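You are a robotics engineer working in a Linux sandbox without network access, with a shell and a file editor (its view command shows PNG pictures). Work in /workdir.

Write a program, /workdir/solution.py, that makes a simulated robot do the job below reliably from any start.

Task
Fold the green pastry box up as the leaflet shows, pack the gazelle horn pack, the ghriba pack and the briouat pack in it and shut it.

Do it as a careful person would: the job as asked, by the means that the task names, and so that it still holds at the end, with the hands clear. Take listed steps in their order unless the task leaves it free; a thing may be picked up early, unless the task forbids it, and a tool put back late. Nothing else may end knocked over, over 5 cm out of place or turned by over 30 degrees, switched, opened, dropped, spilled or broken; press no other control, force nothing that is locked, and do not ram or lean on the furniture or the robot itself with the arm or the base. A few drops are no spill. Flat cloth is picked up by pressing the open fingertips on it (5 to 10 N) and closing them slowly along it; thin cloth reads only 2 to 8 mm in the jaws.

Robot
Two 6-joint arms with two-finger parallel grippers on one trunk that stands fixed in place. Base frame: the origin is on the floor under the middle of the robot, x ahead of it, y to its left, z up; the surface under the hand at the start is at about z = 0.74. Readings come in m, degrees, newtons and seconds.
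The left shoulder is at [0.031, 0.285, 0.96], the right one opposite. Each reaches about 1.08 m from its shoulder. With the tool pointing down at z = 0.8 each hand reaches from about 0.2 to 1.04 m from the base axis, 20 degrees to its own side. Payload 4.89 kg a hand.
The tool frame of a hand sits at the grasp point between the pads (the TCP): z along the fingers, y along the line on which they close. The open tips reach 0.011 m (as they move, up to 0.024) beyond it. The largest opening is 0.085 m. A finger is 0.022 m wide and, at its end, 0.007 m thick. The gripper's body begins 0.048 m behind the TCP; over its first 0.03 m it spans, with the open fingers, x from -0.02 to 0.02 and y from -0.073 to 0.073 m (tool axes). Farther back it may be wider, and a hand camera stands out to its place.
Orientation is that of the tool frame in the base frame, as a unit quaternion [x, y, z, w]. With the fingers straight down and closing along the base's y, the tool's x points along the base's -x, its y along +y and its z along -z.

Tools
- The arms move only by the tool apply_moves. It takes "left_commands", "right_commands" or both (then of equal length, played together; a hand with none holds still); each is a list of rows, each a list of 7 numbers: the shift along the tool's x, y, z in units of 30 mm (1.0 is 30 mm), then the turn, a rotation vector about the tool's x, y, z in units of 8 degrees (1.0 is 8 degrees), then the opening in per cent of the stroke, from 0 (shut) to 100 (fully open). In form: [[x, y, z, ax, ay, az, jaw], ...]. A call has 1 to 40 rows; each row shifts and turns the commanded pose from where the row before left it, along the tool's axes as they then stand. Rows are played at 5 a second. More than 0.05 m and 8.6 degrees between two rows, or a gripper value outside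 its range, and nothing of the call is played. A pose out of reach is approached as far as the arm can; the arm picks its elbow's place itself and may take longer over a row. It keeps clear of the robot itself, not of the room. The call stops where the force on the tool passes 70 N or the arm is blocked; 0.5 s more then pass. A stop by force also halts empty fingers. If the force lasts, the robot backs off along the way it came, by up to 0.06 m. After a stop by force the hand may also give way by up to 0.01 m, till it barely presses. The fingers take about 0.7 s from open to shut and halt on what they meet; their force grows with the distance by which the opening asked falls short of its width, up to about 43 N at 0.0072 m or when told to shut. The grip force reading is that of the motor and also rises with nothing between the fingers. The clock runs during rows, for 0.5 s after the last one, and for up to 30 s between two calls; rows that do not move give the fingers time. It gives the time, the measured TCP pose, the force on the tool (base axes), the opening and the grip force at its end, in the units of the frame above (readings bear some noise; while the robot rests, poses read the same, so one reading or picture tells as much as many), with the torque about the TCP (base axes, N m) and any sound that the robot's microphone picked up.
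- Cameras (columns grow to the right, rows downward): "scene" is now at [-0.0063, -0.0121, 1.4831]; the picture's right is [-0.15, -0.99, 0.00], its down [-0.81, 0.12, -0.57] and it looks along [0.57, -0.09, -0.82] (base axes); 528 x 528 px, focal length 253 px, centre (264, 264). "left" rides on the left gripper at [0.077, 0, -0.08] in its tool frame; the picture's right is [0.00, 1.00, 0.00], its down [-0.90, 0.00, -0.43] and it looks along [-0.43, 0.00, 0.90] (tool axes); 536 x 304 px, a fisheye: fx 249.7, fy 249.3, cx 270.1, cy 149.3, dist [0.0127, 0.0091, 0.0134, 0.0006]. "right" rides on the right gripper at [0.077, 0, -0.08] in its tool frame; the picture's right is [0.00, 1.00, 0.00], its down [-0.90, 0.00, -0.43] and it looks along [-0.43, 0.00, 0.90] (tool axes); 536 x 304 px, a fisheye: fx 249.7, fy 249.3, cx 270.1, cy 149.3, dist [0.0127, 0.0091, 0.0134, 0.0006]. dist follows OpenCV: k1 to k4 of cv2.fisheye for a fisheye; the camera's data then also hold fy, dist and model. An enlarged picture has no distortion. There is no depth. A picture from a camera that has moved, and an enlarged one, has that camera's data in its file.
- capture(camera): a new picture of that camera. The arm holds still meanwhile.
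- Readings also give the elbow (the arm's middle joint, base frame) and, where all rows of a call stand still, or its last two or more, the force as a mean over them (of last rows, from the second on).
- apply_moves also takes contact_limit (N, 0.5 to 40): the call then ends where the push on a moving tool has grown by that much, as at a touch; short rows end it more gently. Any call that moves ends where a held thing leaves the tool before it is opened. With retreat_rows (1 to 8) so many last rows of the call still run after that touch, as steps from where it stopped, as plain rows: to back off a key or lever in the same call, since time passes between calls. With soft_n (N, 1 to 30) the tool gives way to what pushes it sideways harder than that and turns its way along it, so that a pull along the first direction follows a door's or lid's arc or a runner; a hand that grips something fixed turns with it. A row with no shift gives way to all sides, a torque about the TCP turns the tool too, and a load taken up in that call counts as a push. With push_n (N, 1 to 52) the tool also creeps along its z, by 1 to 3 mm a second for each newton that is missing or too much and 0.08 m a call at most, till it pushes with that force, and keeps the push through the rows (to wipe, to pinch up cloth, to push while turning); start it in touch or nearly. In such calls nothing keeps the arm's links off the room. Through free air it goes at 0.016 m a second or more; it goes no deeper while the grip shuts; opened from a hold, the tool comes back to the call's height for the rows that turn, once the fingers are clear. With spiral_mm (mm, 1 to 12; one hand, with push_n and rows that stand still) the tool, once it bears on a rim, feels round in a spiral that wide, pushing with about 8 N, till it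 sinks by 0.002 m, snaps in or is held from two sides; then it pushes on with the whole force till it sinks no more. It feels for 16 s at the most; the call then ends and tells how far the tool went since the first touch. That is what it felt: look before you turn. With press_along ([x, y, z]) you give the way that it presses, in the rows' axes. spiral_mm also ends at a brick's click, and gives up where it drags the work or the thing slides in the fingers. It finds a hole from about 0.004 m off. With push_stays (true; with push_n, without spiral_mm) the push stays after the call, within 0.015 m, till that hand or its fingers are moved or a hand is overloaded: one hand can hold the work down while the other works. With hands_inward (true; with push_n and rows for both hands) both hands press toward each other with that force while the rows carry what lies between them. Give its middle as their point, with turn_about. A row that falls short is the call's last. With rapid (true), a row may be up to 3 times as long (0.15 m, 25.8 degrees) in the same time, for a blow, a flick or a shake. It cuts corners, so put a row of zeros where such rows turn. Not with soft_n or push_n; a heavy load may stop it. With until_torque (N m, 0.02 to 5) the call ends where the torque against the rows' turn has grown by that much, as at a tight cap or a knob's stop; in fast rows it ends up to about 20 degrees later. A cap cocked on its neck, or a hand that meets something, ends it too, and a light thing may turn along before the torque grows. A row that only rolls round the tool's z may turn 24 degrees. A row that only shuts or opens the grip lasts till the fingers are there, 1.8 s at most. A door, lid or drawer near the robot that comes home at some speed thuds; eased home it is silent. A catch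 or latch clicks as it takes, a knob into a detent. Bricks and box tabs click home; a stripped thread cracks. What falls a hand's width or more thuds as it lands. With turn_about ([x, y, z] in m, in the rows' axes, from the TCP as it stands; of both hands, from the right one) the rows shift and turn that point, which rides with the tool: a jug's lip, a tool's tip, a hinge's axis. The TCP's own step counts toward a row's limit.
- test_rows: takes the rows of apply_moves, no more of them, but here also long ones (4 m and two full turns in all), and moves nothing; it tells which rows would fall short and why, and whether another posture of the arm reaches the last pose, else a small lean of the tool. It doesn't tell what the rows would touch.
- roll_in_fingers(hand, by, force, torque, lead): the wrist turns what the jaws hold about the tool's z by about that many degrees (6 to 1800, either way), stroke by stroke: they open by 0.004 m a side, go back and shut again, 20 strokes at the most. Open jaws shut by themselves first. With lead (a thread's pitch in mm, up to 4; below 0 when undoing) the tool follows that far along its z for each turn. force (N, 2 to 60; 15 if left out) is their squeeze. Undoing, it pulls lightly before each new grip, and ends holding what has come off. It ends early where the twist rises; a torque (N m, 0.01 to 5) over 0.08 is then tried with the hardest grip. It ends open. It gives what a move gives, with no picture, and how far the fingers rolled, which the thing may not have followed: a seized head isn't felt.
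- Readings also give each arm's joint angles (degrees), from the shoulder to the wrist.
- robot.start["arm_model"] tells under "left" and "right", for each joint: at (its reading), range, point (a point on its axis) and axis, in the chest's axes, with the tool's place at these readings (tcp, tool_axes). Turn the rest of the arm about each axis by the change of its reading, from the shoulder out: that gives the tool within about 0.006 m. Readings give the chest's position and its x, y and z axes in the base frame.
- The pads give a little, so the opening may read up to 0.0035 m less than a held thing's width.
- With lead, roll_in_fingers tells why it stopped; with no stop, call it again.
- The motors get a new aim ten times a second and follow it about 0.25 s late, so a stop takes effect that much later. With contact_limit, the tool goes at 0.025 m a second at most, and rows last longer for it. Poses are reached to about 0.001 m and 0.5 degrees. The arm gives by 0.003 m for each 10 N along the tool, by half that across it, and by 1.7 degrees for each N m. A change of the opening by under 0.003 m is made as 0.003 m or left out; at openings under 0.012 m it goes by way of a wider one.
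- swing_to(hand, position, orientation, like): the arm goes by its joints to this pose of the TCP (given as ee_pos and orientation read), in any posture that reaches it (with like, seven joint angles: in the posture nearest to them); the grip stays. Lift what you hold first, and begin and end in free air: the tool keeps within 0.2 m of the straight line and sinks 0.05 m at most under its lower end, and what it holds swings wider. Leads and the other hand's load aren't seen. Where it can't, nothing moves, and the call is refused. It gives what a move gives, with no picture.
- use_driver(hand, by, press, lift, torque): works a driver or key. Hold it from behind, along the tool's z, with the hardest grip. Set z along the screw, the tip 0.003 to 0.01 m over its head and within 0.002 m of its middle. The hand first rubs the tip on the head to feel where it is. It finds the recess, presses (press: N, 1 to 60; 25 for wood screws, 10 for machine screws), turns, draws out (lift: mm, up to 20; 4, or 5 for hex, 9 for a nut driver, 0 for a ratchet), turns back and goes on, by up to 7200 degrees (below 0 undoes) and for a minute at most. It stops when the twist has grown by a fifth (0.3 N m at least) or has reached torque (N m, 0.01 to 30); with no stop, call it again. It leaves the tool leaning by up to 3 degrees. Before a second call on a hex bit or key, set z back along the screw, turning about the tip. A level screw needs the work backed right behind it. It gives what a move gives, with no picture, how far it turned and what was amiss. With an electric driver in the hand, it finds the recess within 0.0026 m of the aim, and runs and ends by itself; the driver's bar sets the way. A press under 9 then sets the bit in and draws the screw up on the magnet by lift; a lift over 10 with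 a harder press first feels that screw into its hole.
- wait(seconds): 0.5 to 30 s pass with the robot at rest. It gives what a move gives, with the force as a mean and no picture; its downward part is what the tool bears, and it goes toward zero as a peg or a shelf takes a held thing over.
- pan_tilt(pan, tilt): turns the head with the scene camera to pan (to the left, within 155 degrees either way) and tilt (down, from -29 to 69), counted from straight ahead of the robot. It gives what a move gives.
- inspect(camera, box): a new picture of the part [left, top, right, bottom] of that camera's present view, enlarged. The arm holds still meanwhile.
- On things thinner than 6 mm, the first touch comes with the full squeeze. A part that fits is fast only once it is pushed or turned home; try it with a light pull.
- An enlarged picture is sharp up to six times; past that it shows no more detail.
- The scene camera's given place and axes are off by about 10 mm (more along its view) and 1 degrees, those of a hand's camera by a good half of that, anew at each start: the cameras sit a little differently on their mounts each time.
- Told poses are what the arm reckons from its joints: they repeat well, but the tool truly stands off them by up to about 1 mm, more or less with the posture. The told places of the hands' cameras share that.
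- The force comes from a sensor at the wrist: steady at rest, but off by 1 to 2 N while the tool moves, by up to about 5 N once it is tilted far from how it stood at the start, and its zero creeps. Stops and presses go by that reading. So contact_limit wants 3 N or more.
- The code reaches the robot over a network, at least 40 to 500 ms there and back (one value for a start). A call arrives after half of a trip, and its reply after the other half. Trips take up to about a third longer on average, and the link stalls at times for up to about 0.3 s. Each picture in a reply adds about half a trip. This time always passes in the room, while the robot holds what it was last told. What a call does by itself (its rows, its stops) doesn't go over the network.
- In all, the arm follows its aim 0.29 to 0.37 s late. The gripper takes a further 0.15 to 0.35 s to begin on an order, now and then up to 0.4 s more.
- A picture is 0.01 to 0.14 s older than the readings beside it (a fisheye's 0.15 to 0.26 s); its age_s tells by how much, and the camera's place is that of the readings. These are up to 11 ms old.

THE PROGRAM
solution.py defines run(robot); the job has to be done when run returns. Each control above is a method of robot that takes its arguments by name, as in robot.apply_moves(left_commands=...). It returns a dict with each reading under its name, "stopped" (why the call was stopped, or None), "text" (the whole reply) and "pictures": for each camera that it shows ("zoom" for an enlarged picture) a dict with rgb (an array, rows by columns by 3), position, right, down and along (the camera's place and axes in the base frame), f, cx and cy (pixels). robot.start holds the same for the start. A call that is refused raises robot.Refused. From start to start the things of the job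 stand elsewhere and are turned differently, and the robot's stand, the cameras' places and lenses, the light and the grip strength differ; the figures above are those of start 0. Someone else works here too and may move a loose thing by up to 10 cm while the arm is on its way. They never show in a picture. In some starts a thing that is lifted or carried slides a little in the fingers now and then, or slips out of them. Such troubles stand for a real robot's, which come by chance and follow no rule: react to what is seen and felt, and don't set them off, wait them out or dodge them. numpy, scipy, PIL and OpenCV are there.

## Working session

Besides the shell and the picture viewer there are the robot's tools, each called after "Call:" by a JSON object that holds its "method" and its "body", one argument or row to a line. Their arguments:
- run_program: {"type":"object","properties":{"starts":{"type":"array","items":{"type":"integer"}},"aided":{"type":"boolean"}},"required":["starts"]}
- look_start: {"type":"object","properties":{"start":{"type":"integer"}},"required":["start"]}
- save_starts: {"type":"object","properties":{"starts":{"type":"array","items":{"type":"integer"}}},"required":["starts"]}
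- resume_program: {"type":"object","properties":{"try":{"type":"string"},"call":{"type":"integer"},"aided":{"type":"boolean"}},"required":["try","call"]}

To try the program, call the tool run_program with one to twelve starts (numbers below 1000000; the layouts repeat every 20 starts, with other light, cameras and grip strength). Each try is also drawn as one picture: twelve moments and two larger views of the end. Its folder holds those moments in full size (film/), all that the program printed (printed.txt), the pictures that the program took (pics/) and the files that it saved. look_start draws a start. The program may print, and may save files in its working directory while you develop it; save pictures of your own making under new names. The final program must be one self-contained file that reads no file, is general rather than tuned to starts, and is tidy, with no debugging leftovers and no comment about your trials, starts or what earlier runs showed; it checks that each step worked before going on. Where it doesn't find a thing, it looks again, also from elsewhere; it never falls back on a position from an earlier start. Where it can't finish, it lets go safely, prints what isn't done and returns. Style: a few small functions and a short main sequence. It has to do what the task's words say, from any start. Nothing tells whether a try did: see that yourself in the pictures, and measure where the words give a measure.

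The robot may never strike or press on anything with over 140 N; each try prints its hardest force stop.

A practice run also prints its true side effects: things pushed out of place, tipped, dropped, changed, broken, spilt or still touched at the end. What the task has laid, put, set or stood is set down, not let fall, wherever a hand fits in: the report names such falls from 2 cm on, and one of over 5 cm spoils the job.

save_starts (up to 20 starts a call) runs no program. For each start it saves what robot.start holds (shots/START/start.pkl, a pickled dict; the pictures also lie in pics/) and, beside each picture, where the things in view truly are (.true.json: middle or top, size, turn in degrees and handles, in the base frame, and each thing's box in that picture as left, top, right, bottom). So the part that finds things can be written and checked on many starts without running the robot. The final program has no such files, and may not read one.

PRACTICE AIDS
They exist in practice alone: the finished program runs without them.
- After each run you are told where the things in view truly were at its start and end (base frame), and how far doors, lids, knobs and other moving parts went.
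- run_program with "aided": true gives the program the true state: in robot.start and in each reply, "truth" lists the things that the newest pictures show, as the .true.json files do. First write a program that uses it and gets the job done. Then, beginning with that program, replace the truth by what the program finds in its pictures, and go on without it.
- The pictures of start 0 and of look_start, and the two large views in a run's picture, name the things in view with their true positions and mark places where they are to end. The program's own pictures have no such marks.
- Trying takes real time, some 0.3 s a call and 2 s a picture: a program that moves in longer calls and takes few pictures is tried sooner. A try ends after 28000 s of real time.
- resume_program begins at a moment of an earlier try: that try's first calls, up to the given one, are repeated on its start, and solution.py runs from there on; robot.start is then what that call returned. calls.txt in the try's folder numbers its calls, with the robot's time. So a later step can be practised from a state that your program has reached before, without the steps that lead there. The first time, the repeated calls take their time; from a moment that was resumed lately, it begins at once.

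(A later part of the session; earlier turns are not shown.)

```bash
cd /workdir && wc -l core.py sight.py job.py harness.py && cat core.py
```

```text
  214 core.py
  359 sight.py
  648 job.py
   76 harness.py
 1297 total
import contextlib

import numpy as np
from scipy.spatial.transform import Rotation

HANDS = ('left', 'right')
SIDE = {'left': 1, 'right': -1}
UP = np.array([0., 0., 1.])
TABLE = 740.
PARKED = 1000.


def rot(axis, degrees):
    axis = np.eye(3)['xyz'.index(axis)] if isinstance(axis, str) else np.asarray(axis, float)
    return Rotation.from_rotvec(axis * np.radians(degrees)).as_matrix()


def heading(degrees):
    return np.array([np.cos(np.radians(degrees)), np.sin(np.radians(degrees)), 0.])


def bearing(v):
    return np.degrees(np.arctan2(v[1], v[0]))


def wrap(degrees):
    return (degrees + 180) % 360 - 180


def unit(v):
    return v / np.maximum(np.linalg.norm(v, axis=-1, keepdims=True), 1e-9)


def attitude(camera, lean=0, toward=0):
    """Fingers down, the hand camera on the side `camera`, the wrist leant over to the side `toward`."""
    x = heading(camera)
    return rot(heading(toward + 90), lean) @ np.column_stack([x, np.cross(-UP, x), -UP])


def finger_length(gap):
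    return np.sqrt(57.15 ** 2 - (gap / 2 - 6.2) ** 2) - 32.8


class Pose:
    def __init__(self, p, R, gap):
        self.p, self.R, self.gap = np.array(p, float), R, gap

    def moved(self, shift):
        return Pose(self.p + shift, self.R, self.gap)

    def with_gap(self, gap):
        return Pose(self.p, self.R, gap)


class Frame:
    def __init__(self, x, y, yaw, z=TABLE):
        self.o, self.yaw, self.R = np.array([x, y, z], float), yaw, rot('z', yaw)

    def point(self, p):
        return self.o + self.R @ np.asarray(p, float)

    def local(self, p):
        return (p - self.o) @ self.R

    def pose(self, p, R, gap=0, at=(0, 0, 0)):
        R = self.R @ R
        return Pose(self.point(p) - R @ (np.array(at) + [0, 0, finger_length(gap)]), R, gap)


def posture(hand, pose):
    """A pose's lean (a rotation vector), its turn within the wrist's range, and its margin from the arm's limits."""
    back = -pose.R[:, 2]
    lean = unit(np.cross(UP, back)) * np.arccos(np.clip(back[2], -1, 1))
    camera = bearing(Rotation.from_rotvec(-lean).apply(pose.R[:, 0]))
    inward = np.array([60, 420 * SIDE[hand]]) - (pose.p + 242 * back)[:2]
    reach = np.linalg.norm(inward)
    middle = bearing(inward) % 360 + SIDE[hand] * np.degrees(np.arcsin(min(138 / reach, 1)))
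    turn = wrap(camera - middle)
    return lean, middle + turn, min((reach - 300) / 2, (900 - reach) / 2, 175 - abs(turn))


def ease(hand, poses):
    return min(posture(hand, pose)[2] for pose in poses)


class Trouble(Exception):
    """Something did not go as planned."""


class Arms:
    def __init__(self, robot):
        self.robot, self.reply, self.aim, self.clicks = robot, robot.start, {}, 0
        for hand in HANDS:
            self.aim[hand] = self.measured(hand)

    def measured(self, hand):
        r = self.reply
        return Pose(np.array(r[hand + '_ee_pos']) * 1000, Rotation.from_quat(r[hand + '_orientation']).as_matrix(),
                    min(85., r[hand + '_grip_width'] * 1000))

    def tip(self, hand, at=(0, 0, 0)):
        m = self.measured(hand)
        return m.p + m.R @ (np.array(at) + [0, 0, finger_length(m.gap)])

    def force(self, hand):
        return np.array(self.reply[hand + '_ft_force'])

    def rows(self, hand, path, step, turn):
        at, rows = self.aim[hand], []
        for goal in path:
            spin = Rotation.from_matrix(at.R.T @ goal.R).as_rotvec(degrees=True)
            n = int(max(np.linalg.norm(goal.p - at.p) / step, np.linalg.norm(spin) / turn) - 1e-6) + 1
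            for i in range(n):
                R = at.R @ Rotation.from_rotvec(spin * i / n, degrees=True).as_matrix()
                row = [*(R.T @ (goal.p - at.p) / n / 30), *(spin / n / 8), np.clip(goal.gap / .85, 0, 100)]
                rows.append([float(v) for v in row])
            at = goal
        return rows

    def move(self, paths, step=40, turn=8, **options):
        rows = {hand: self.rows(hand, path, step, turn) for hand, path in paths.items()}
        count = max(map(len, rows.values()))
        for r in rows.values():
            r += [[0.] * 6 + r[-1][6:]] * (count - len(r))
        for i in range(0, count, 40):
            self.reply = self.robot.apply_moves(**{h + '_commands': r[i:i + 40] for h, r in rows.items()}, **options)
            self.clicks += sum(line.count('click') for line in self.reply['text'].split('\n') if line.startswith('heard'))
            short = 'out of reach' in self.reply['text']
            if self.reply['stopped'] or short:
                break
        for hand, path in paths.items():
            if self.reply['stopped'] or short or 'push_n' in options:
                self.aim[hand] = self.measured(hand).with_gap(path[-1].gap)
            else:
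                self.aim[hand] = path[-1]
        if short or (self.reply['stopped'] and 'contact_limit' not in options):
            raise Trouble(self.reply['stopped'] or [l for l in self.reply['text'].split('\n') if 'out of reach' in l][0])
        return bool(self.reply['stopped'])

    def go(self, hand, *path, **options):
        return self.move({hand: path}, **options)

    def shift(self, hand, by, **options):
        return self.go(hand, self.aim[hand].moved(np.asarray(by, float)), **options)

    def jaws(self, hand, gap):
        self.go(hand, self.aim[hand].with_gap(gap))
        return self.measured(hand).gap

    def feel(self, hand, way, newtons=3.5, step=2):
        return self.shift(hand, way, step=step, contact_limit=newtons)

    def route(self, hand, goal, height):
        """Up, over at `height` (of the TCP) while turning the way that the wrist allows, and down."""
        start = self.aim[hand]
        (l0, c0), (l1, c1) = posture(hand, start)[:2], posture(hand, goal)[:2]
        a, b = start.p.copy(), goal.p.copy()
        a[2], b[2] = max(a[2], height), max(b[2], height)
        n = int(max(np.linalg.norm(b - a) / 45, np.hypot(c1 - c0, np.degrees(np.linalg.norm(l1 - l0))) / 7.5)) + 1
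        path = [Pose(a, start.R, start.gap)]
        for t in np.arange(1, n + 1) / n:
            R = Rotation.from_rotvec(l0 + t * (l1 - l0)).as_matrix() @ attitude(c0 + t * (c1 - c0))
            path.append(Pose(a + t * (b - a), R, goal.gap))
        return path + [goal]

    def travel(self, height, **goals):
        self.move({hand: self.route(hand, goal, height) for hand, goal in goals.items()}, step=46, turn=8.4)
        off = {hand: [goal] for hand, goal in goals.items() if self.settle(hand, goal) > 1}
        if off:
            self.move(off)

    def settle(self, hand, goal=None):
        """In free air: take the measured pose as the aim; gives its distance from `goal`."""
        goal, now = goal or self.aim[hand], self.measured(hand)
        self.aim[hand] = now.with_gap(goal.gap)
        return np.linalg.norm(now.p - goal.p) + 2 * np.degrees(Rotation.from_matrix(now.R.T @ goal.R).magnitude())

    def press(self, hand, way, newtons, rows=8, **options):
        at = self.aim[hand]
        self.go(hand, *[at] * rows, push_n=newtons, press_along=list(at.R.T @ way), **options)

    def withdraw(self, hand, by):
        at = self.aim[hand].moved(np.asarray(by, float))
        for _ in range(2):
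            with contextlib.suppress(Trouble):
                self.go(hand, at, step=20)
                break
        self.settle(hand)

    def let_go(self, hand):
        self.withdraw(hand, 30 * (UP - self.aim[hand].R[:, 2]))

    def wait(self, seconds):
        self.reply = self.robot.wait(seconds=seconds)

    def park(self, *hands):
        goals = {h: Pose((440, 480 * SIDE[h], PARKED), attitude(180), self.aim[h].gap) for h in hands or HANDS}
        away = {h: goal for h, goal in goals.items() if self.settle(h, goal) > 5}
        if away:
            self.travel(PARKED, **away)

    def holds_pack(self, hand):
        return self.aim[hand].gap < 40 and 42 < self.measured(hand).gap < 49

    def retreat(self):
        """From wherever a move was broken off: set down what is held, let go, back out and park."""
        for hand in HANDS:
            if self.holds_pack(hand):
                self.feel(hand, (TABLE + 6 - self.tip(hand)[2]) * UP, step=5)
            if self.tip(hand)[2] < TABLE + 220:
                with contextlib.suppress(Trouble):
                    self.jaws(hand, min(85, self.measured(hand).gap + 14))
                self.let_go(hand)
        self.park()
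```

```bash
cd /workdir && cat job.py | head -420
```

```text
from sight import *
from scipy.optimize import linear_sum_assignment

SLOTS = dict(zip(PASTRIES, (43, -43, 0)))
PACK_GRIP = attitude(0, 15, 0)
FINGER_SIDE = (-11, 0, 0)
CREASES = ('front', 'back', *[(name, s) for name in ('back ear', 'front ear', 'outer', 'wing') for s in (1, -1)], 'lid', 'flap')


class Unfinished(Exception):
    """A step of the job could not be done."""


def states_of(fold):
    """The states that a crease may be found in, with those that go along with it; first the one aimed at."""
    name, s = (fold, 0) if isinstance(fold, str) else fold
    if name in ('front', 'back'):
        walls = [{fold: a, (name + ' ear', 1): -13 * (a > 60), (name + ' ear', -1): -13 * (a > 60), 'floor': 0}
                 for a in (87, *range(0, 105, 2))]
        return walls + [{**wall, 'floor': wall[fold]} for wall in walls if name == 'back' and 3 < wall[fold] < 30]
    if name == 'outer':
        chains = [(a, 0, 0) for a in range(0, 56, 2)] + [(a, b, c) for a in range(42, 70, 4) for b, c in ((25, 8), (50, 20), (50, 62))]
        return [{fold: 90, ('rim', s): 90, ('inner', s): 90, ('front ear', s): 90, ('back ear', s): 90},
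                *[{fold: a, ('rim', s): b, ('inner', s): c} for a, b, c in chains]]
    if name == 'lid':
        return [{'lid': a, 'flap': flap} for a in range(90, -1, -2) for flap in (88, 55)]
    return [{fold: a} for a in (40 if name == 'flap' else 88, *range(-18, 111, 3))]


def read(view, box, folds):
    """The box as the view shows it, with these creases read anew and the others that can still give adjusted."""
    for fold in folds:
        box = scan(view, box, states_of(fold))
    fixed = [(name, s) for name in ('front ear', 'back ear', 'outer', 'rim', 'inner') for s in (1, -1) if box['outer', s] > 80]
    return fit(view, box, [name for name in NAMES if name in folds or abs(box[name]) > 3 and name not in fixed], (10, 6, 3))


class Job:
    """The robot, and what it knows of the table, the box and the packs."""

    def __init__(self, robot):
        self.robot, self.arms = robot, Arms(robot)
        self.errors = dict.fromkeys(('scene', *HANDS), np.zeros(6))
        self.box = Box({'x': 600, 'y': 0, 'yaw': 0})
        self.scene = self.table = None
        self.stations, self.packed = [], []

    def view(self, camera):
        return View(self.robot.capture(camera=camera)['pictures'][camera], self.errors[camera])

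    def overlook(self, pan=0):
        self.robot.pan_tilt(pan=pan, tilt=56)
        self.arms.wait(1)
        self.scene = self.view('scene')

    def zoom(self, points, margin=14):
        pixels = self.scene.project(np.vstack(points))
        centre, half = (pixels.max(0) + pixels.min(0)) / 2, max(np.ptp(pixels, axis=0).max() / 2 + margin, 44)
        part = np.clip(np.r_[centre - half, centre + half], 0, len(self.scene.rgb))
        return View(self.robot.inspect(camera='scene', box=[int(v) for v in part])['pictures']['zoom'], self.errors['scene'])

    def measure(self, box, folds):
        """The box as it is seen about where it is expected, with these creases read anew, and how well it fits."""
        view = self.zoom([p for fold in folds for state in states_of(fold)[::3] for p in box.changed(state).outlines()] + box.outlines())
        hoped = box.changed(item for fold in folds for item in states_of(fold)[0].items())
        seen = [read(view, start, folds) for start in (fit(view, hoped), read(view, box, folds))]
        return max(((agreement(view, box), box) for box in seen), key=lambda rated: rated[0])

    def look(self, *folds):
        """Measure the box anew; if it is not as expected, search for it and read all its creases, from other angles too."""
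        sure, box = self.measure(self.box, folds)
        worked = tuple(fold for fold in CREASES if fold in folds or abs(self.box[fold]) > 8)
        for pan, creases in ((0, folds), (0, worked), (15, worked), (-15, worked)):
            if sure < .8:
                self.overlook(pan)
                sure, box = max((sure, box), self.measure(search(self.scene, box), creases), key=lambda rated: rated[0])
        if sure < .5:
            raise Unfinished('the box cannot be made out')
        self.box = box

    def check_box(self):
        """With a hand over the box: it must still stand where it was measured."""
        view = self.zoom(self.box.outlines())
        seen = fit(view, self.box, reaches=(10, 4))
        if np.linalg.norm(seen.o - self.box.o) > 4 or abs(seen.yaw - self.box.yaw) > 2 or agreement(view, seen) < .4:
            raise Trouble('the box has moved')

    def approach(self, hand, pose, height):
        first = all(aim.p[2] > PARKED - 10 for aim in self.arms.aim.values())
        self.arms.travel(TABLE + height, **{hand: pose})
        if first:
            self.check_box()

    def loose_packs(self):
        """The frames, by kind, of the packs that lie on the table."""
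        kinds = [kind for kind in PASTRIES if kind not in self.packed]
        for pan in (0, 15, -15):
            self.overlook(pan)
            packs, costs = [], []
            for near in spot_packs(self.scene, self.table):
                view = self.zoom([near.o])
                pack = fit_pack(view, near)
                if pack and not self.in_box(pack) and all(np.linalg.norm(pack.o - other.o) > 40 for other in packs):
                    packs.append(pack)
                    costs.append([unlikeness(view, pack)[kind] for kind in kinds])
            if len(packs) >= len(kinds):
                break
        return {kinds[j]: packs[i] for i, j in zip(*linear_sum_assignment(np.reshape(costs, (-1, len(kinds)))))}

    def in_box(self, pack):
        return self.box['outer', 1] > 80 and np.all(abs(self.box.local(pack.o)[:2]) < 100)

    def count_packed(self):
        """How many packs' worth of the box's floor is covered."""
        top = Top(self.zoom(self.box.outlines()), self.box.o, (400, 400), 2, 16)
        x, y, _ = np.moveaxis(self.box.local(top.points), -1, 0)
        return np.mean(top.green[(abs(x) < 85) & (abs(y - 10) < 22)] < .06) * 170 / PACK[0]

    def step(self, what, done, action, *folds, tries=5):
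        """Repeat the action, with the box at its station, till the pictures show that it is done."""
        for attempt in range(tries):
            if done():
                return
            try:
                if self.stations and not stands_at(self.box, self.stations[0]):
                    carry_box(self)
                action(attempt)
                self.arms.park()
            except (Trouble, self.robot.Refused) as trouble:
                print(f'{what}: {trouble}')
                self.arms.retreat()
            self.look(*folds)
        if not done():
            raise Unfinished(what)

    def fold(self, what, fold, least, action, *args):
        self.step(what, lambda: self.box[fold] >= least, lambda attempt: action(self, attempt, *args), fold)


def survey(job):
    """Find the blank, set the three cameras right on it, and measure the table."""
    job.arms.park()
    for pan in (0, 0, 15, -15):
        job.overlook(pan)
        job.box = search(job.scene, job.box)
        views = [('scene', job.zoom(job.box.outlines()))]
        for hand in HANDS:
            for camera in np.array([70, 225]) * SIDE[hand]:
                over = job.box.point((0, 70, 220)) + 40 * heading(camera)
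                job.arms.travel(over[2], **{hand: Pose(over, attitude(camera), 85)})
                job.arms.wait(.5)
                views.append((hand, job.view(hand)))
            job.arms.park(hand)
        box, errors = calibrate(views, job.box)
        if min(agreement(view, box) for _, view in views) > .6:
            job.box, job.errors = box, errors
            job.overlook()
            job.table = Table(job.scene)
            job.look()
            return
    raise Unfinished('the cameras do not agree on the blank')


def stations_on(table):
    """Where the box is worked on: side-on for its back wall, then with its front to the robot."""
    return [Frame(min(max(600, table.edge + 160), table.foot(-150, -10) - 220), -80, 0),
            Frame(max(min(580, table.foot(-280, 280) - 260), table.edge + 110), 0, -90)]


def stands_at(box, station):
    return np.linalg.norm(box.o - station.o) < 30 and abs(wrap(box.yaw - station.yaw)) < 8


def way_to(box, station, table):
    """The box's places on its way to a station, drawn back wherever it would come near the leaflet."""
    turn, way = wrap(station.yaw - box.yaw), []
    count = int(max(abs(turn) / 5, np.linalg.norm(station.o - box.o) / 15)) + 1
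    for i in range(1, count + 1):
        x, y, _ = box.o + (station.o - box.o) * i / count
        there = box.changed({'x': x, 'y': y, 'yaw': box.yaw + turn * i / count})
        excess = max(x_ - np.interp(y_, table.top.y, table.back) for x_, y_, _ in np.vstack(there.outlines())) + 8
        way.append(there.changed({'x': x - np.clip(excess, 0, 30 * i)}))
    return way


def rectangle(frame, x0, x1, y0, y1):
    return np.array([frame.point((x, y, 0)) for x, y in ((x0, y0), (x1, y0), (x1, y1), (x0, y1))])


def room_needed(job):
    """For each place on the table, its distance from what the box and the hands are going to sweep."""
    box = job.box
    areas = [rectangle(box, -30, 90, -185, 0), rectangle(job.stations[-1], -290, 290, -150, 150)]
    if len(job.stations) > 1:
        areas.append(rectangle(job.stations[0], -85, 5, 0, 460))
    for station in job.stations:
        way = way_to(box, station, job.table)
        areas += [outline for there in way for outline in there.outlines()]
        box = way[-1].changed({'front': 90, 'back': 90})
    return job.table.top.clearance(job.table.top.paint(areas) > 0)


def make_room(job):
    """Move aside the packs that lie in the way."""
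    places, room = job.table.top.points, room_needed(job)
    for _ in range(6):
        packs = list(job.loose_packs().values())
        in_way = [p for p in packs if room[np.all(abs(p.local(places)[..., :2]) < (48, 25), -1)].min() < 8]
        if not in_way:
            return
        pack = in_way[0]
        free = (room > 65) & (job.table.top.clearance(~job.table.bare) > 60)
        free &= np.hypot(places[..., 0] - 60, abs(places[..., 1]) - 420) > 390
        for other in packs:
            free &= (np.linalg.norm(places - other.o, axis=-1) > 125) | (other is pack)
        if not free.any():
            return
        spot = min(places[free], key=lambda p: np.linalg.norm(p - pack.o))
        try:
            hand, pack = pick_up(job, pack)
            goal = Frame(*spot[:2], max(range(90, 271, 10), key=lambda yaw: ease(hand, [grip_on(Frame(*spot[:2], yaw), 9)])))
            job.arms.travel(0, **{hand: grip_on(goal, 36)})
            set_down(job.arms, hand, goal, 9, 68)
            job.arms.withdraw(hand, 50 * UP)
            job.arms.park(hand)
        except Trouble as trouble:
            print(f'moving a pack aside: {trouble}')
            job.arms.retreat()


def grip_on(pack, height, gap=39):
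    return pack.pose((0, 0, height), PACK_GRIP, gap)


def pick_up(job, pack):
    """Take a pack by its long sides and lift it a little; gives the hand, and the pack's frame as it is held."""
    arms = job.arms
    options = [(hand, Frame(*pack.o[:2], pack.yaw + turn)) for hand in HANDS for turn in (0, 180)]
    hand, pack = max(options, key=lambda o: min(ease(o[0], [grip_on(o[1], 9)]), 60) + o[1].o[1] * SIDE[o[0]] / 8)
    arms.travel(TABLE + 130, **{hand: grip_on(pack, 70, 85)})
    arms.wait(.5)
    pack = fit_pack(job.view(hand), pack)
    if pack is None:
        raise Trouble('the pack has moved')
    arms.go(hand, grip_on(pack, 32, 70))
    if arms.go(hand, grip_on(pack, 9, 70), step=5, contact_limit=8):
        raise Trouble('the fingers came down on something')
    arms.jaws(hand, 39)
    if not arms.holds_pack(hand):
        raise Trouble('the fingers missed the pack')
    arms.go(hand, grip_on(pack, 36), step=15)
    return hand, pack


def set_down(arms, hand, place, height, gap):
    arms.go(hand, grip_on(place, height), step=5, contact_limit=6)
    arms.jaws(hand, gap)


def hold(job, hand, point, attitude_, newtons, gap, height=140):
    """Press the card onto the table with this hand."""
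    job.approach(hand, job.box.pose((*point, 45), attitude_, gap), height)
    job.arms.shift(hand, -28 * UP, step=15)
    job.arms.press(hand, -UP, newtons, 11)
    if job.arms.force(hand)[2] < newtons / 2:
        raise Trouble('the holding hand found no hold')


def behind(box, hinge, out, into, radius, angle, R):
    """Shut fingers behind a panel that has turned by `angle` from the way `out` toward the way `into`."""
    (c, s, _), out, into = heading(angle), np.asarray(out, float), np.asarray(into, float)
    along, face = out * c + into * s, into * c - out * s
    return box.pose(hinge + radius * along - (HALF_CARD + 11 * abs(face @ R[:, 0]) + 6.5 * abs(face @ R[:, 1])) * face, R)


def span(start, end, step=8):
    return np.linspace(start, end, int(abs(end - start) / step) + 2)


def mirrored(s, degrees):
    return degrees if s > 0 else 180 - degrees


def prise_front(arms, hand, box, x, newtons):
    """Lift the front wall's cut edge off the table by friction; tells whether it stayed on the finger."""
    out = -box.R[:, 1]
    arms.travel(TABLE + 90, **{hand: box.pose((x, -118, 6), attitude(-90), 0, FINGER_SIDE)})
    arms.shift(hand, -7 * UP, step=8)
    arms.press(hand, -out, newtons, 12)
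    start = arms.aim[hand]
    arms.go(hand, *[start.moved((53 * s + HALF_CARD) * UP - (55 - 53 * c) * out) for c, s, _ in map(heading, (13, 26, 39, 52))], step=45)
    stayed = arms.force(hand) @ out > 4
    arms.withdraw(hand, 31 * out)
    return stayed


def raise_front(job, attempt):
    arms, box = job.arms, job.box
    holder, worker = HANDS if np.cos(np.radians(box.yaw)) > 0 else HANDS[::-1]
    x = (28, -28, 45, -45)[attempt % 4]
    hold(job, holder, (x, 12), attitude(90, 28, 90), 42, 40)
    arms.shift(holder, -6 * box.R[:, 1])
    if box['front'] < 19 and not any(prise_front(arms, worker, box, x, newtons) for newtons in (18, 20, 22)):
        raise Trouble('the edge slid off the finger')
    peak = 151 + 2 * attempt

    def at(angle):
        radius = np.interp(angle, (60, 125, peak), (42, 47, 40))
        return behind(box, (x + np.sign(x) * 4, -59, HALF_CARD), (0, -1, 0), UP, radius, angle, attitude(-90, 30, -90))
    arms.travel(TABLE + 50, **{worker: at(28).moved(-32 * box.R[:, 1])})
    arms.go(worker, *map(at, span(28, peak)), step=12)
    arms.wait(25)
    arms.go(worker, *map(at, span(peak, 70, 12)))
    arms.withdraw(worker, box.R @ (0, -25, 50))
    arms.let_go(holder)


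def pinch_front(job, hand, x, R, height=22):
    """Take the upright front wall between the fingertips."""
    job.approach(hand, job.box.pose((x, -61, 68), R, 44), 130)
    job.arms.go(hand, job.box.pose((x, -61, height), R, 44), step=20)
    if job.arms.jaws(hand, 0) < 1:
        raise Trouble('the fingers missed the front wall')


def carry_box(job):
    """Take the box by its front wall and slide it to its station."""
    make_room(job)
    job.look()
    arms, way = job.arms, way_to(job.box, job.stations[0], job.table)

    def path(hand, x, camera):
        return [there.pose((x, -61, 24), attitude(camera)) for there in [job.box, *way]]
    options = [(hand, x, camera) for hand in HANDS for x, camera in ((45, 180), (-45, 0))]
    hand, x, camera = max(options, key=lambda option: ease(option[0], path(*option)))
    pinch_front(job, hand, x, attitude(camera))
    arms.go(hand, *path(hand, x, camera), step=30)
    job.box = way[-1]
    arms.shift(hand, -2 * UP)
    arms.jaws(hand, 45)
    arms.withdraw(hand, 50 * UP)
    arms.park(hand)
    job.look()
    if not stands_at(job.box, job.stations[0]):
        raise Trouble('the box slid in the fingers')


def crease_back(job):
    """Hold the back wall down and lift the floor, so that wall and lid keep off the table afterwards."""
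    arms, box = job.arms, job.box
    pinch_front(job, 'right', 45, attitude(180), 17)
    hold(job, 'left', (0, 95), attitude(90, 35, 90), 25, 70)
    start, hinge, front, axis = arms.aim['right'], box.point((0, 59, HALF_CARD)), box.point((0, -59, HALF_CARD)), -box.R[:, 0]

    def at(angle):
        turn = rot(axis, .35 * angle)
        return Pose(hinge + rot(axis, angle) @ (front - hinge) + turn @ (start.p - front), turn @ start.R, 0)
    arms.go('right', *map(at, span(0, 47)), *map(at, span(47, 25)))
    arms.let_go('left')
    arms.park('left')
    arms.go('right', *map(at, span(25, 0)))
    arms.jaws('right', 45)
    arms.withdraw('right', 50 * UP)


def raise_back(job, attempt):
    arms, box, peak = job.arms, job.box, 149 + 2 * attempt
    if box['back'] < 10:
        return crease_back(job)

    def at(radius, angle):
        R = attitude(90, np.interp(angle, (70, 130), (52, 28)), 90)
        return behind(box, (-40, 59, HALF_CARD), (0, 1, 0), UP, radius, angle, R)

    def arc(radius, *angles):
        return [at(radius, t) for a, b in zip(angles, angles[1:]) for t in span(a, b)]
    hold(job, 'right', (-155, -15), attitude(180, 28, 180), 30, 50)
    arms.travel(TABLE + 90, left=at(185, 12).moved(45 * box.R[:, 1]))
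    arms.go('left', *arc(185, 12, 80, 17), *arc(128, 17, 135, 55), step=30)
    arms.go('left', *arc(47, 50, 125), *map(at, np.linspace(47, 40, 5), np.linspace(125, peak, 5)), step=15)
    arms.wait(25)
    arms.go('left', *arc(45, peak, 65))
    arms.withdraw('left', box.R @ (0, 70, 50))
    arms.let_go('right')


def hands_for(s):
    """The hand that holds and the hand that works, for the box's right side (1) or its left side (-1)."""
    return HANDS[::s]


def sweep_in(job, hand, s, fold, hinge, radius, start, peak, height):
    """Fold an ear or a wing inward past the upright and hold it there, so that it springs back to square."""
    arms, box = job.arms, job.box
    parent = NAMES.index(PANELS[fold][0])
    R, t = (part[parent] for part in box.placings())
    hinge, into = box.local(R @ (*hinge, 0) + t), R[:, 2] @ box.R

    def at(angle):
        camera, lean, toward = (-105, 30, -5) if fold[0] == 'front ear' else (-80, 40, np.interp(angle, (30, 130), (10, -30)))
        return behind(box, hinge, (s, 0, 0), into, radius, angle, attitude(mirrored(s, camera), lean, mirrored(s, toward)))
    arms.travel(TABLE + height, **{hand: at(start).moved(50 * s * box.R[:, 0])})
    arms.go(hand, *map(at, span(start, peak, 11)), step=15)
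    arms.wait(15)
    arms.go(hand, *map(at, span(peak, 60, 18)), at(60).moved(box.R @ (45 * s, 0, 15)))


def fold_ears(job, attempt, s):
    holder, worker = hands_for(s)
    hold(job, holder, (-175 * s, 0), attitude(mirrored(s, 180), 20, mirrored(s, 180)), 30, 66)
    for ear, y in (('back ear', 73), ('front ear', -73)):
        if job.box[ear, s] < 75:
            sweep_in(job, worker, s, (ear, s), (95 * s, y), 38, -42, 148 + 3 * attempt, 120)
    job.arms.let_go(holder)


def crease_side(job, s):
    """Tip the box onto this side's outer wall, so that the wall keeps off the table afterwards."""
    arms, box, hand = job.arms, job.box, hands_for(s)[1]
    R = attitude(mirrored(s, 0), 20, mirrored(s, 180))
```

```bash
cd /workdir && cat job.py | tail -n +421
```

```text
    job.approach(hand, box.pose((50 * s, -61, 68), R, 40), 130)
    arms.go(hand, box.pose((70 * s, -60, 16), R, 40), step=20)
    if arms.jaws(hand, 0) < 1:
        raise Trouble('the fingers missed the front wall')
    start, hinge = arms.aim[hand], box.point((98.3 * s, 0, HALF_CARD))

    def at(angle):
        turn = rot(box.R[:, 1] * s, angle)
        return Pose(hinge + turn @ (start.p - hinge) + min(angle / 5, 4) * UP, turn @ start.R, 0)
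    arms.go(hand, *map(at, span(0, 58)), *map(at, span(58, 0)))
    arms.jaws(hand, 40)
    arms.withdraw(hand, -60 * start.R[:, 2])


def roll_side(job, attempt, s):
    """Raise the outer wall, roll the inner wall over the ears, and press it down till its tabs click home."""
    arms, box, (holder, worker) = job.arms, job.box, hands_for(s)
    if box['outer', s] < 10:
        return crease_side(job, s)

    def inner_finger(x, z, lean, gap):
        R = attitude(-90, lean, mirrored(s, 0))
        return box.pose(np.array([x * s, 0, z]) + R[:, 1] * np.sign(R[0, 1] * s) * gap / 2, R, gap)

    def raising(angle):
        c, n, _ = heading(angle)
        return inner_finger(98.3 + 95 * c + 1.5 * n, 1.5 + 95 * n - 1.5 * c, np.interp(angle, (40, 90), (45, 35)), 0)

    def rolling(angle):
        (c, n, _), radius = heading(angle), np.interp(angle, (130, 180, 215, 240), (38, 28, 28, 48))
        x, z = 97 + radius * c + 3 * n, 55 + radius * n - 3 * c
        return inner_finger(x, z, np.interp(angle, (90, 170), (35, 0)), max(0, 108 - x) if angle > 110 else 0)
    hold(job, holder, (-18 * s, -6), attitude(mirrored(s, 180), 30, mirrored(s, 180)), 25, 16)
    arms.travel(TABLE + 110, **{worker: raising(6).moved(45 * s * box.R[:, 0])})
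    arms.go(worker, *map(raising, span(6, 90, 10)), *map(rolling, span(90, 220)), step=12)
    arms.wait(12)
    arms.go(worker, *map(rolling, span(220, 240, 6)), inner_finger(73, 9, 0, 36), step=12)
    astride = box.pose((94 * s, 0, 8), attitude(-90), 18)
    with contextlib.suppress(Trouble):
        arms.go(worker, astride, step=5)
    for gap in (0, 12, 20):
        with contextlib.suppress(Trouble):
            arms.jaws(worker, gap)
    arms.shift(worker, 77 * UP, step=15)
    arms.jaws(worker, 0)
    arms.shift(worker, -22 * UP)
    arms.press(worker, -UP, 18, 12)
    arms.wait(8)
    arms.withdraw(worker, 40 * UP)
    arms.let_go(holder)


def on_lid(box, x, y):
    """A point of the lid's plane, given as on the flat blank, in the box's frame."""
    return box.local(box.place(np.array([[x, y, 0.]]), [NAMES.index('lid')])[0])


def fold_wing(job, attempt, s):
    arms, box, (holder, worker) = job.arms, job.box, hands_for(s)
    R = attitude(mirrored(s, 180), 15, mirrored(s, 180))
    job.approach(holder, box.pose(on_lid(box, -25 * s, 284), R, 50), 270)
    arms.go(holder, box.pose(on_lid(box, -10 * s, 211), R, 50))
    if arms.jaws(holder, 0) < 1:
        raise Trouble('the fingers missed the lid')
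    sweep_in(job, worker, s, ('wing', s), (87 * s, 181), 30, -30, 155 + 3 * attempt, 160)
    arms.jaws(holder, 45)
    arms.withdraw(holder, -75 * arms.aim[holder].R[:, 2])


def fold_flap(job, attempt):
    arms, box, peak = job.arms, job.box, 76
    hold(job, 'left', (-15, -24), attitude(200, 24, 225), 22, 0, 160)
    crease = on_lid(box, 40, 226.6)

    def at(angle, radius=7, gap=0):
        R = attitude(0, angle, -90)
        return box.pose(crease - radius * R[:, 2], R, gap)
    start = max(box['flap'], 0)
    arms.travel(PARKED, right=at(start, 60, 45))
    arms.go('right', at(start, 7, 45))
    if arms.jaws('right', 0) < 1:
        raise Trouble('the fingers missed the flap')
    arms.go('right', *map(at, span(start, peak)))
    arms.wait(12)
    arms.go('right', *map(at, span(peak, 40)))
    arms.jaws('right', 30)
    arms.go('right', at(40, 70, 30))
    arms.park('right')
    arms.let_go('left')


def in_box(box, x, y=4):
    """The frame of a pack that lies across the box."""
    return Frame(*box.point((x, y, 0))[:2], box.yaw - 90)


def spread_packs(job, hand):
    """Push the two outer packs apart, so that the third fits between them with the fingers."""
    arms, middle = job.arms, in_box(job.box, 0)
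    job.approach(hand, grip_on(in_box(job.box, 0, -20), 75, 0), 130)
    arms.go(hand, grip_on(middle, 40, 0), step=20)
    if not arms.go(hand, grip_on(middle, 11, 0), step=5, contact_limit=5):
        arms.go(hand, *[grip_on(middle, 11, gap) for gap in (15, 25, 31, 37)])
        arms.jaws(hand, 25)
    arms.go(hand, grip_on(middle, 40, 25), grip_on(in_box(job.box, 0, -20), 80, 25), step=20)
    arms.park(hand)


def pack_in(job, kind):
    arms, box, x = job.arms, job.box, SLOTS[kind]
    if x == 0:
        spread_packs(job, 'right')
    pack = job.loose_packs().get(kind)
    if pack is None:
        raise Trouble('it is not to be seen')
    hand, pack = pick_up(job, pack)
    beside = np.copysign(250, box.local(pack.o)[0])
    arms.travel(0, **{hand: grip_on(in_box(box, beside, -40), 36)})
    job.check_box()
    arms.go(hand, *[grip_on(in_box(box, *p), 75) for p in ((beside * .75, -65), (x, -65), (x, 4))], step=25)
    arms.go(hand, grip_on(in_box(box, x), 40), step=20)
    set_down(arms, hand, in_box(box, x), 12.5 if x else 18.5, 50)
    arms.go(hand, grip_on(in_box(box, x), 40, 50), grip_on(in_box(box, x, -20), 90, 50), step=20)


def leaning(degrees):
    """In the box's frame, the way up, leant over toward the front."""
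    return rot('x', degrees) @ UP


def shut_lid(job, attempt):
    """Cradle the flap's crease between the fingers, swing the lid down with the flap tucked in, and press it home."""
    arms, box = job.arms, job.box
    lid, flap = max(box['lid'], 0), box['flap']

    def corner(fold):
        return np.array([0, 59, 54.5]) + 114.6 * leaning(fold)

    def over_lid(fold):
        return corner(fold) - 24 * leaning(fold) + HALF_CARD * leaning(fold - 90)

    def over_flap(fold, tuck, radius=28):
        return corner(fold) + radius * leaning(fold + tuck) + HALF_CARD * leaning(fold + tuck - 90)

    def by_finger(tip, which, lean, gap):
        return box.pose(tip - which * gap / 2 * leaning(90 + lean), attitude(0, lean, -90), gap)

    def tucking(tuck, gap=60):
        tip = over_flap(lid + np.interp(tuck, (flap, flap + 28), (0, 4)), tuck, np.interp(tuck, (60, 105), (34, 28)))
        return by_finger(tip, 1, lid - 28, gap)

    def cradling(fold):
        between = over_flap(fold, np.interp(fold, (35, 60), (104, 112))) - over_lid(fold)
        return by_finger(over_lid(fold), -1, np.degrees(np.arctan2(-between[2], -between[1])), np.linalg.norm(between))

    def backstop(x, y):
        return box.pose((x, y, 30), attitude(180, 25, 90))
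    if lid < 68:
        job.approach('right', tucking(flap - 3).moved(30 * UP), 280)
        arms.go('right', *map(tucking, span(flap - 3, 105)), *[tucking(105, gap) for gap in (52, 44, 38)],
                *map(cradling, span(lid + 4, max(lid + 4, 40), 5)), step=10)
        arms.travel(TABLE + 60, left=backstop(-230, 110))
        arms.go('left', backstop(0, 110))
        arms.go('left', backstop(0, 69), step=10)
        arms.go('right', *map(cradling, span(max(lid + 4, 40), 71, 3)), step=10)
        arms.go('right', *[by_finger(over_lid(71), -1, 32, cradling(71).gap + more) for more in (5, 12, 20, 30)])
    else:
        job.approach('right', by_finger(over_lid(60), -1, 32, 65), 200)
    gap = arms.aim['right'].gap
    arms.go('right', *[by_finger(over_lid(fold), -1, lean, gap) for fold, lean in zip(np.linspace(71, 88, 6), np.linspace(32, 8, 6))], step=5)
    arms.press('right', -UP, 8, 10)
    arms.wait(20)
    arms.withdraw('right', 60 * UP)
    if lid < 68:
        arms.go('left', backstop(0, 110).moved(30 * UP))


SIDES = {1: 'right', -1: 'left'}


def fold_walls(job):
    job.stations = stations_on(job.table)
    make_room(job)
    stations, job.stations = job.stations, []
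    job.look()
    job.fold('raising the front wall', 'front', 81, raise_front)
    job.stations = stations
    job.fold('raising the back wall', 'back', 80, raise_back)
    job.stations.pop(0)


def fold_sides(job):
    for s, side in SIDES.items():
        ears = ('back ear', s), ('front ear', s)
        job.step(f'folding in the {side} ears', lambda: min(job.box[ear] for ear in ears) >= 75,
                 lambda attempt: fold_ears(job, attempt, s), *ears)
    for s, side in SIDES.items():
        job.fold(f'rolling the {side} wall over', ('outer', s), 83, roll_side, s)


def fold_lid_edges(job):
    for s, side in SIDES.items():
        job.fold(f'folding the {side} wing', ('wing', s), 85, fold_wing, s)
    job.fold('folding the flap', 'flap', 25, fold_flap)


def fill(job):
    for kind in list(SLOTS)[len(job.packed):]:
        job.step(f'packing the {kind}', lambda: job.count_packed() > len(job.packed) + .5, lambda _: pack_in(job, kind))
        job.packed.append(kind)


def close(job):
    job.step('shutting the lid', lambda: job.box['lid'] >= 86, lambda attempt: shut_lid(job, attempt), 'lid', 'flap', tries=3)


def run(robot):
    job = Job(robot)
    stages = [survey, fold_walls, fold_sides, fold_lid_edges, fill, close]
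    try:
        while stages:
            stages[0](job)
            stages.pop(0)
        print('The box is folded, packed and shut.')
    except (Unfinished, Trouble, robot.Refused) as reason:
        print(f'Stopped: {reason}. Not done:', ', '.join(stage.__name__.replace('_', ' ') for stage in stages))
        with contextlib.suppress(Trouble, robot.Refused):
            job.arms.retreat()
```

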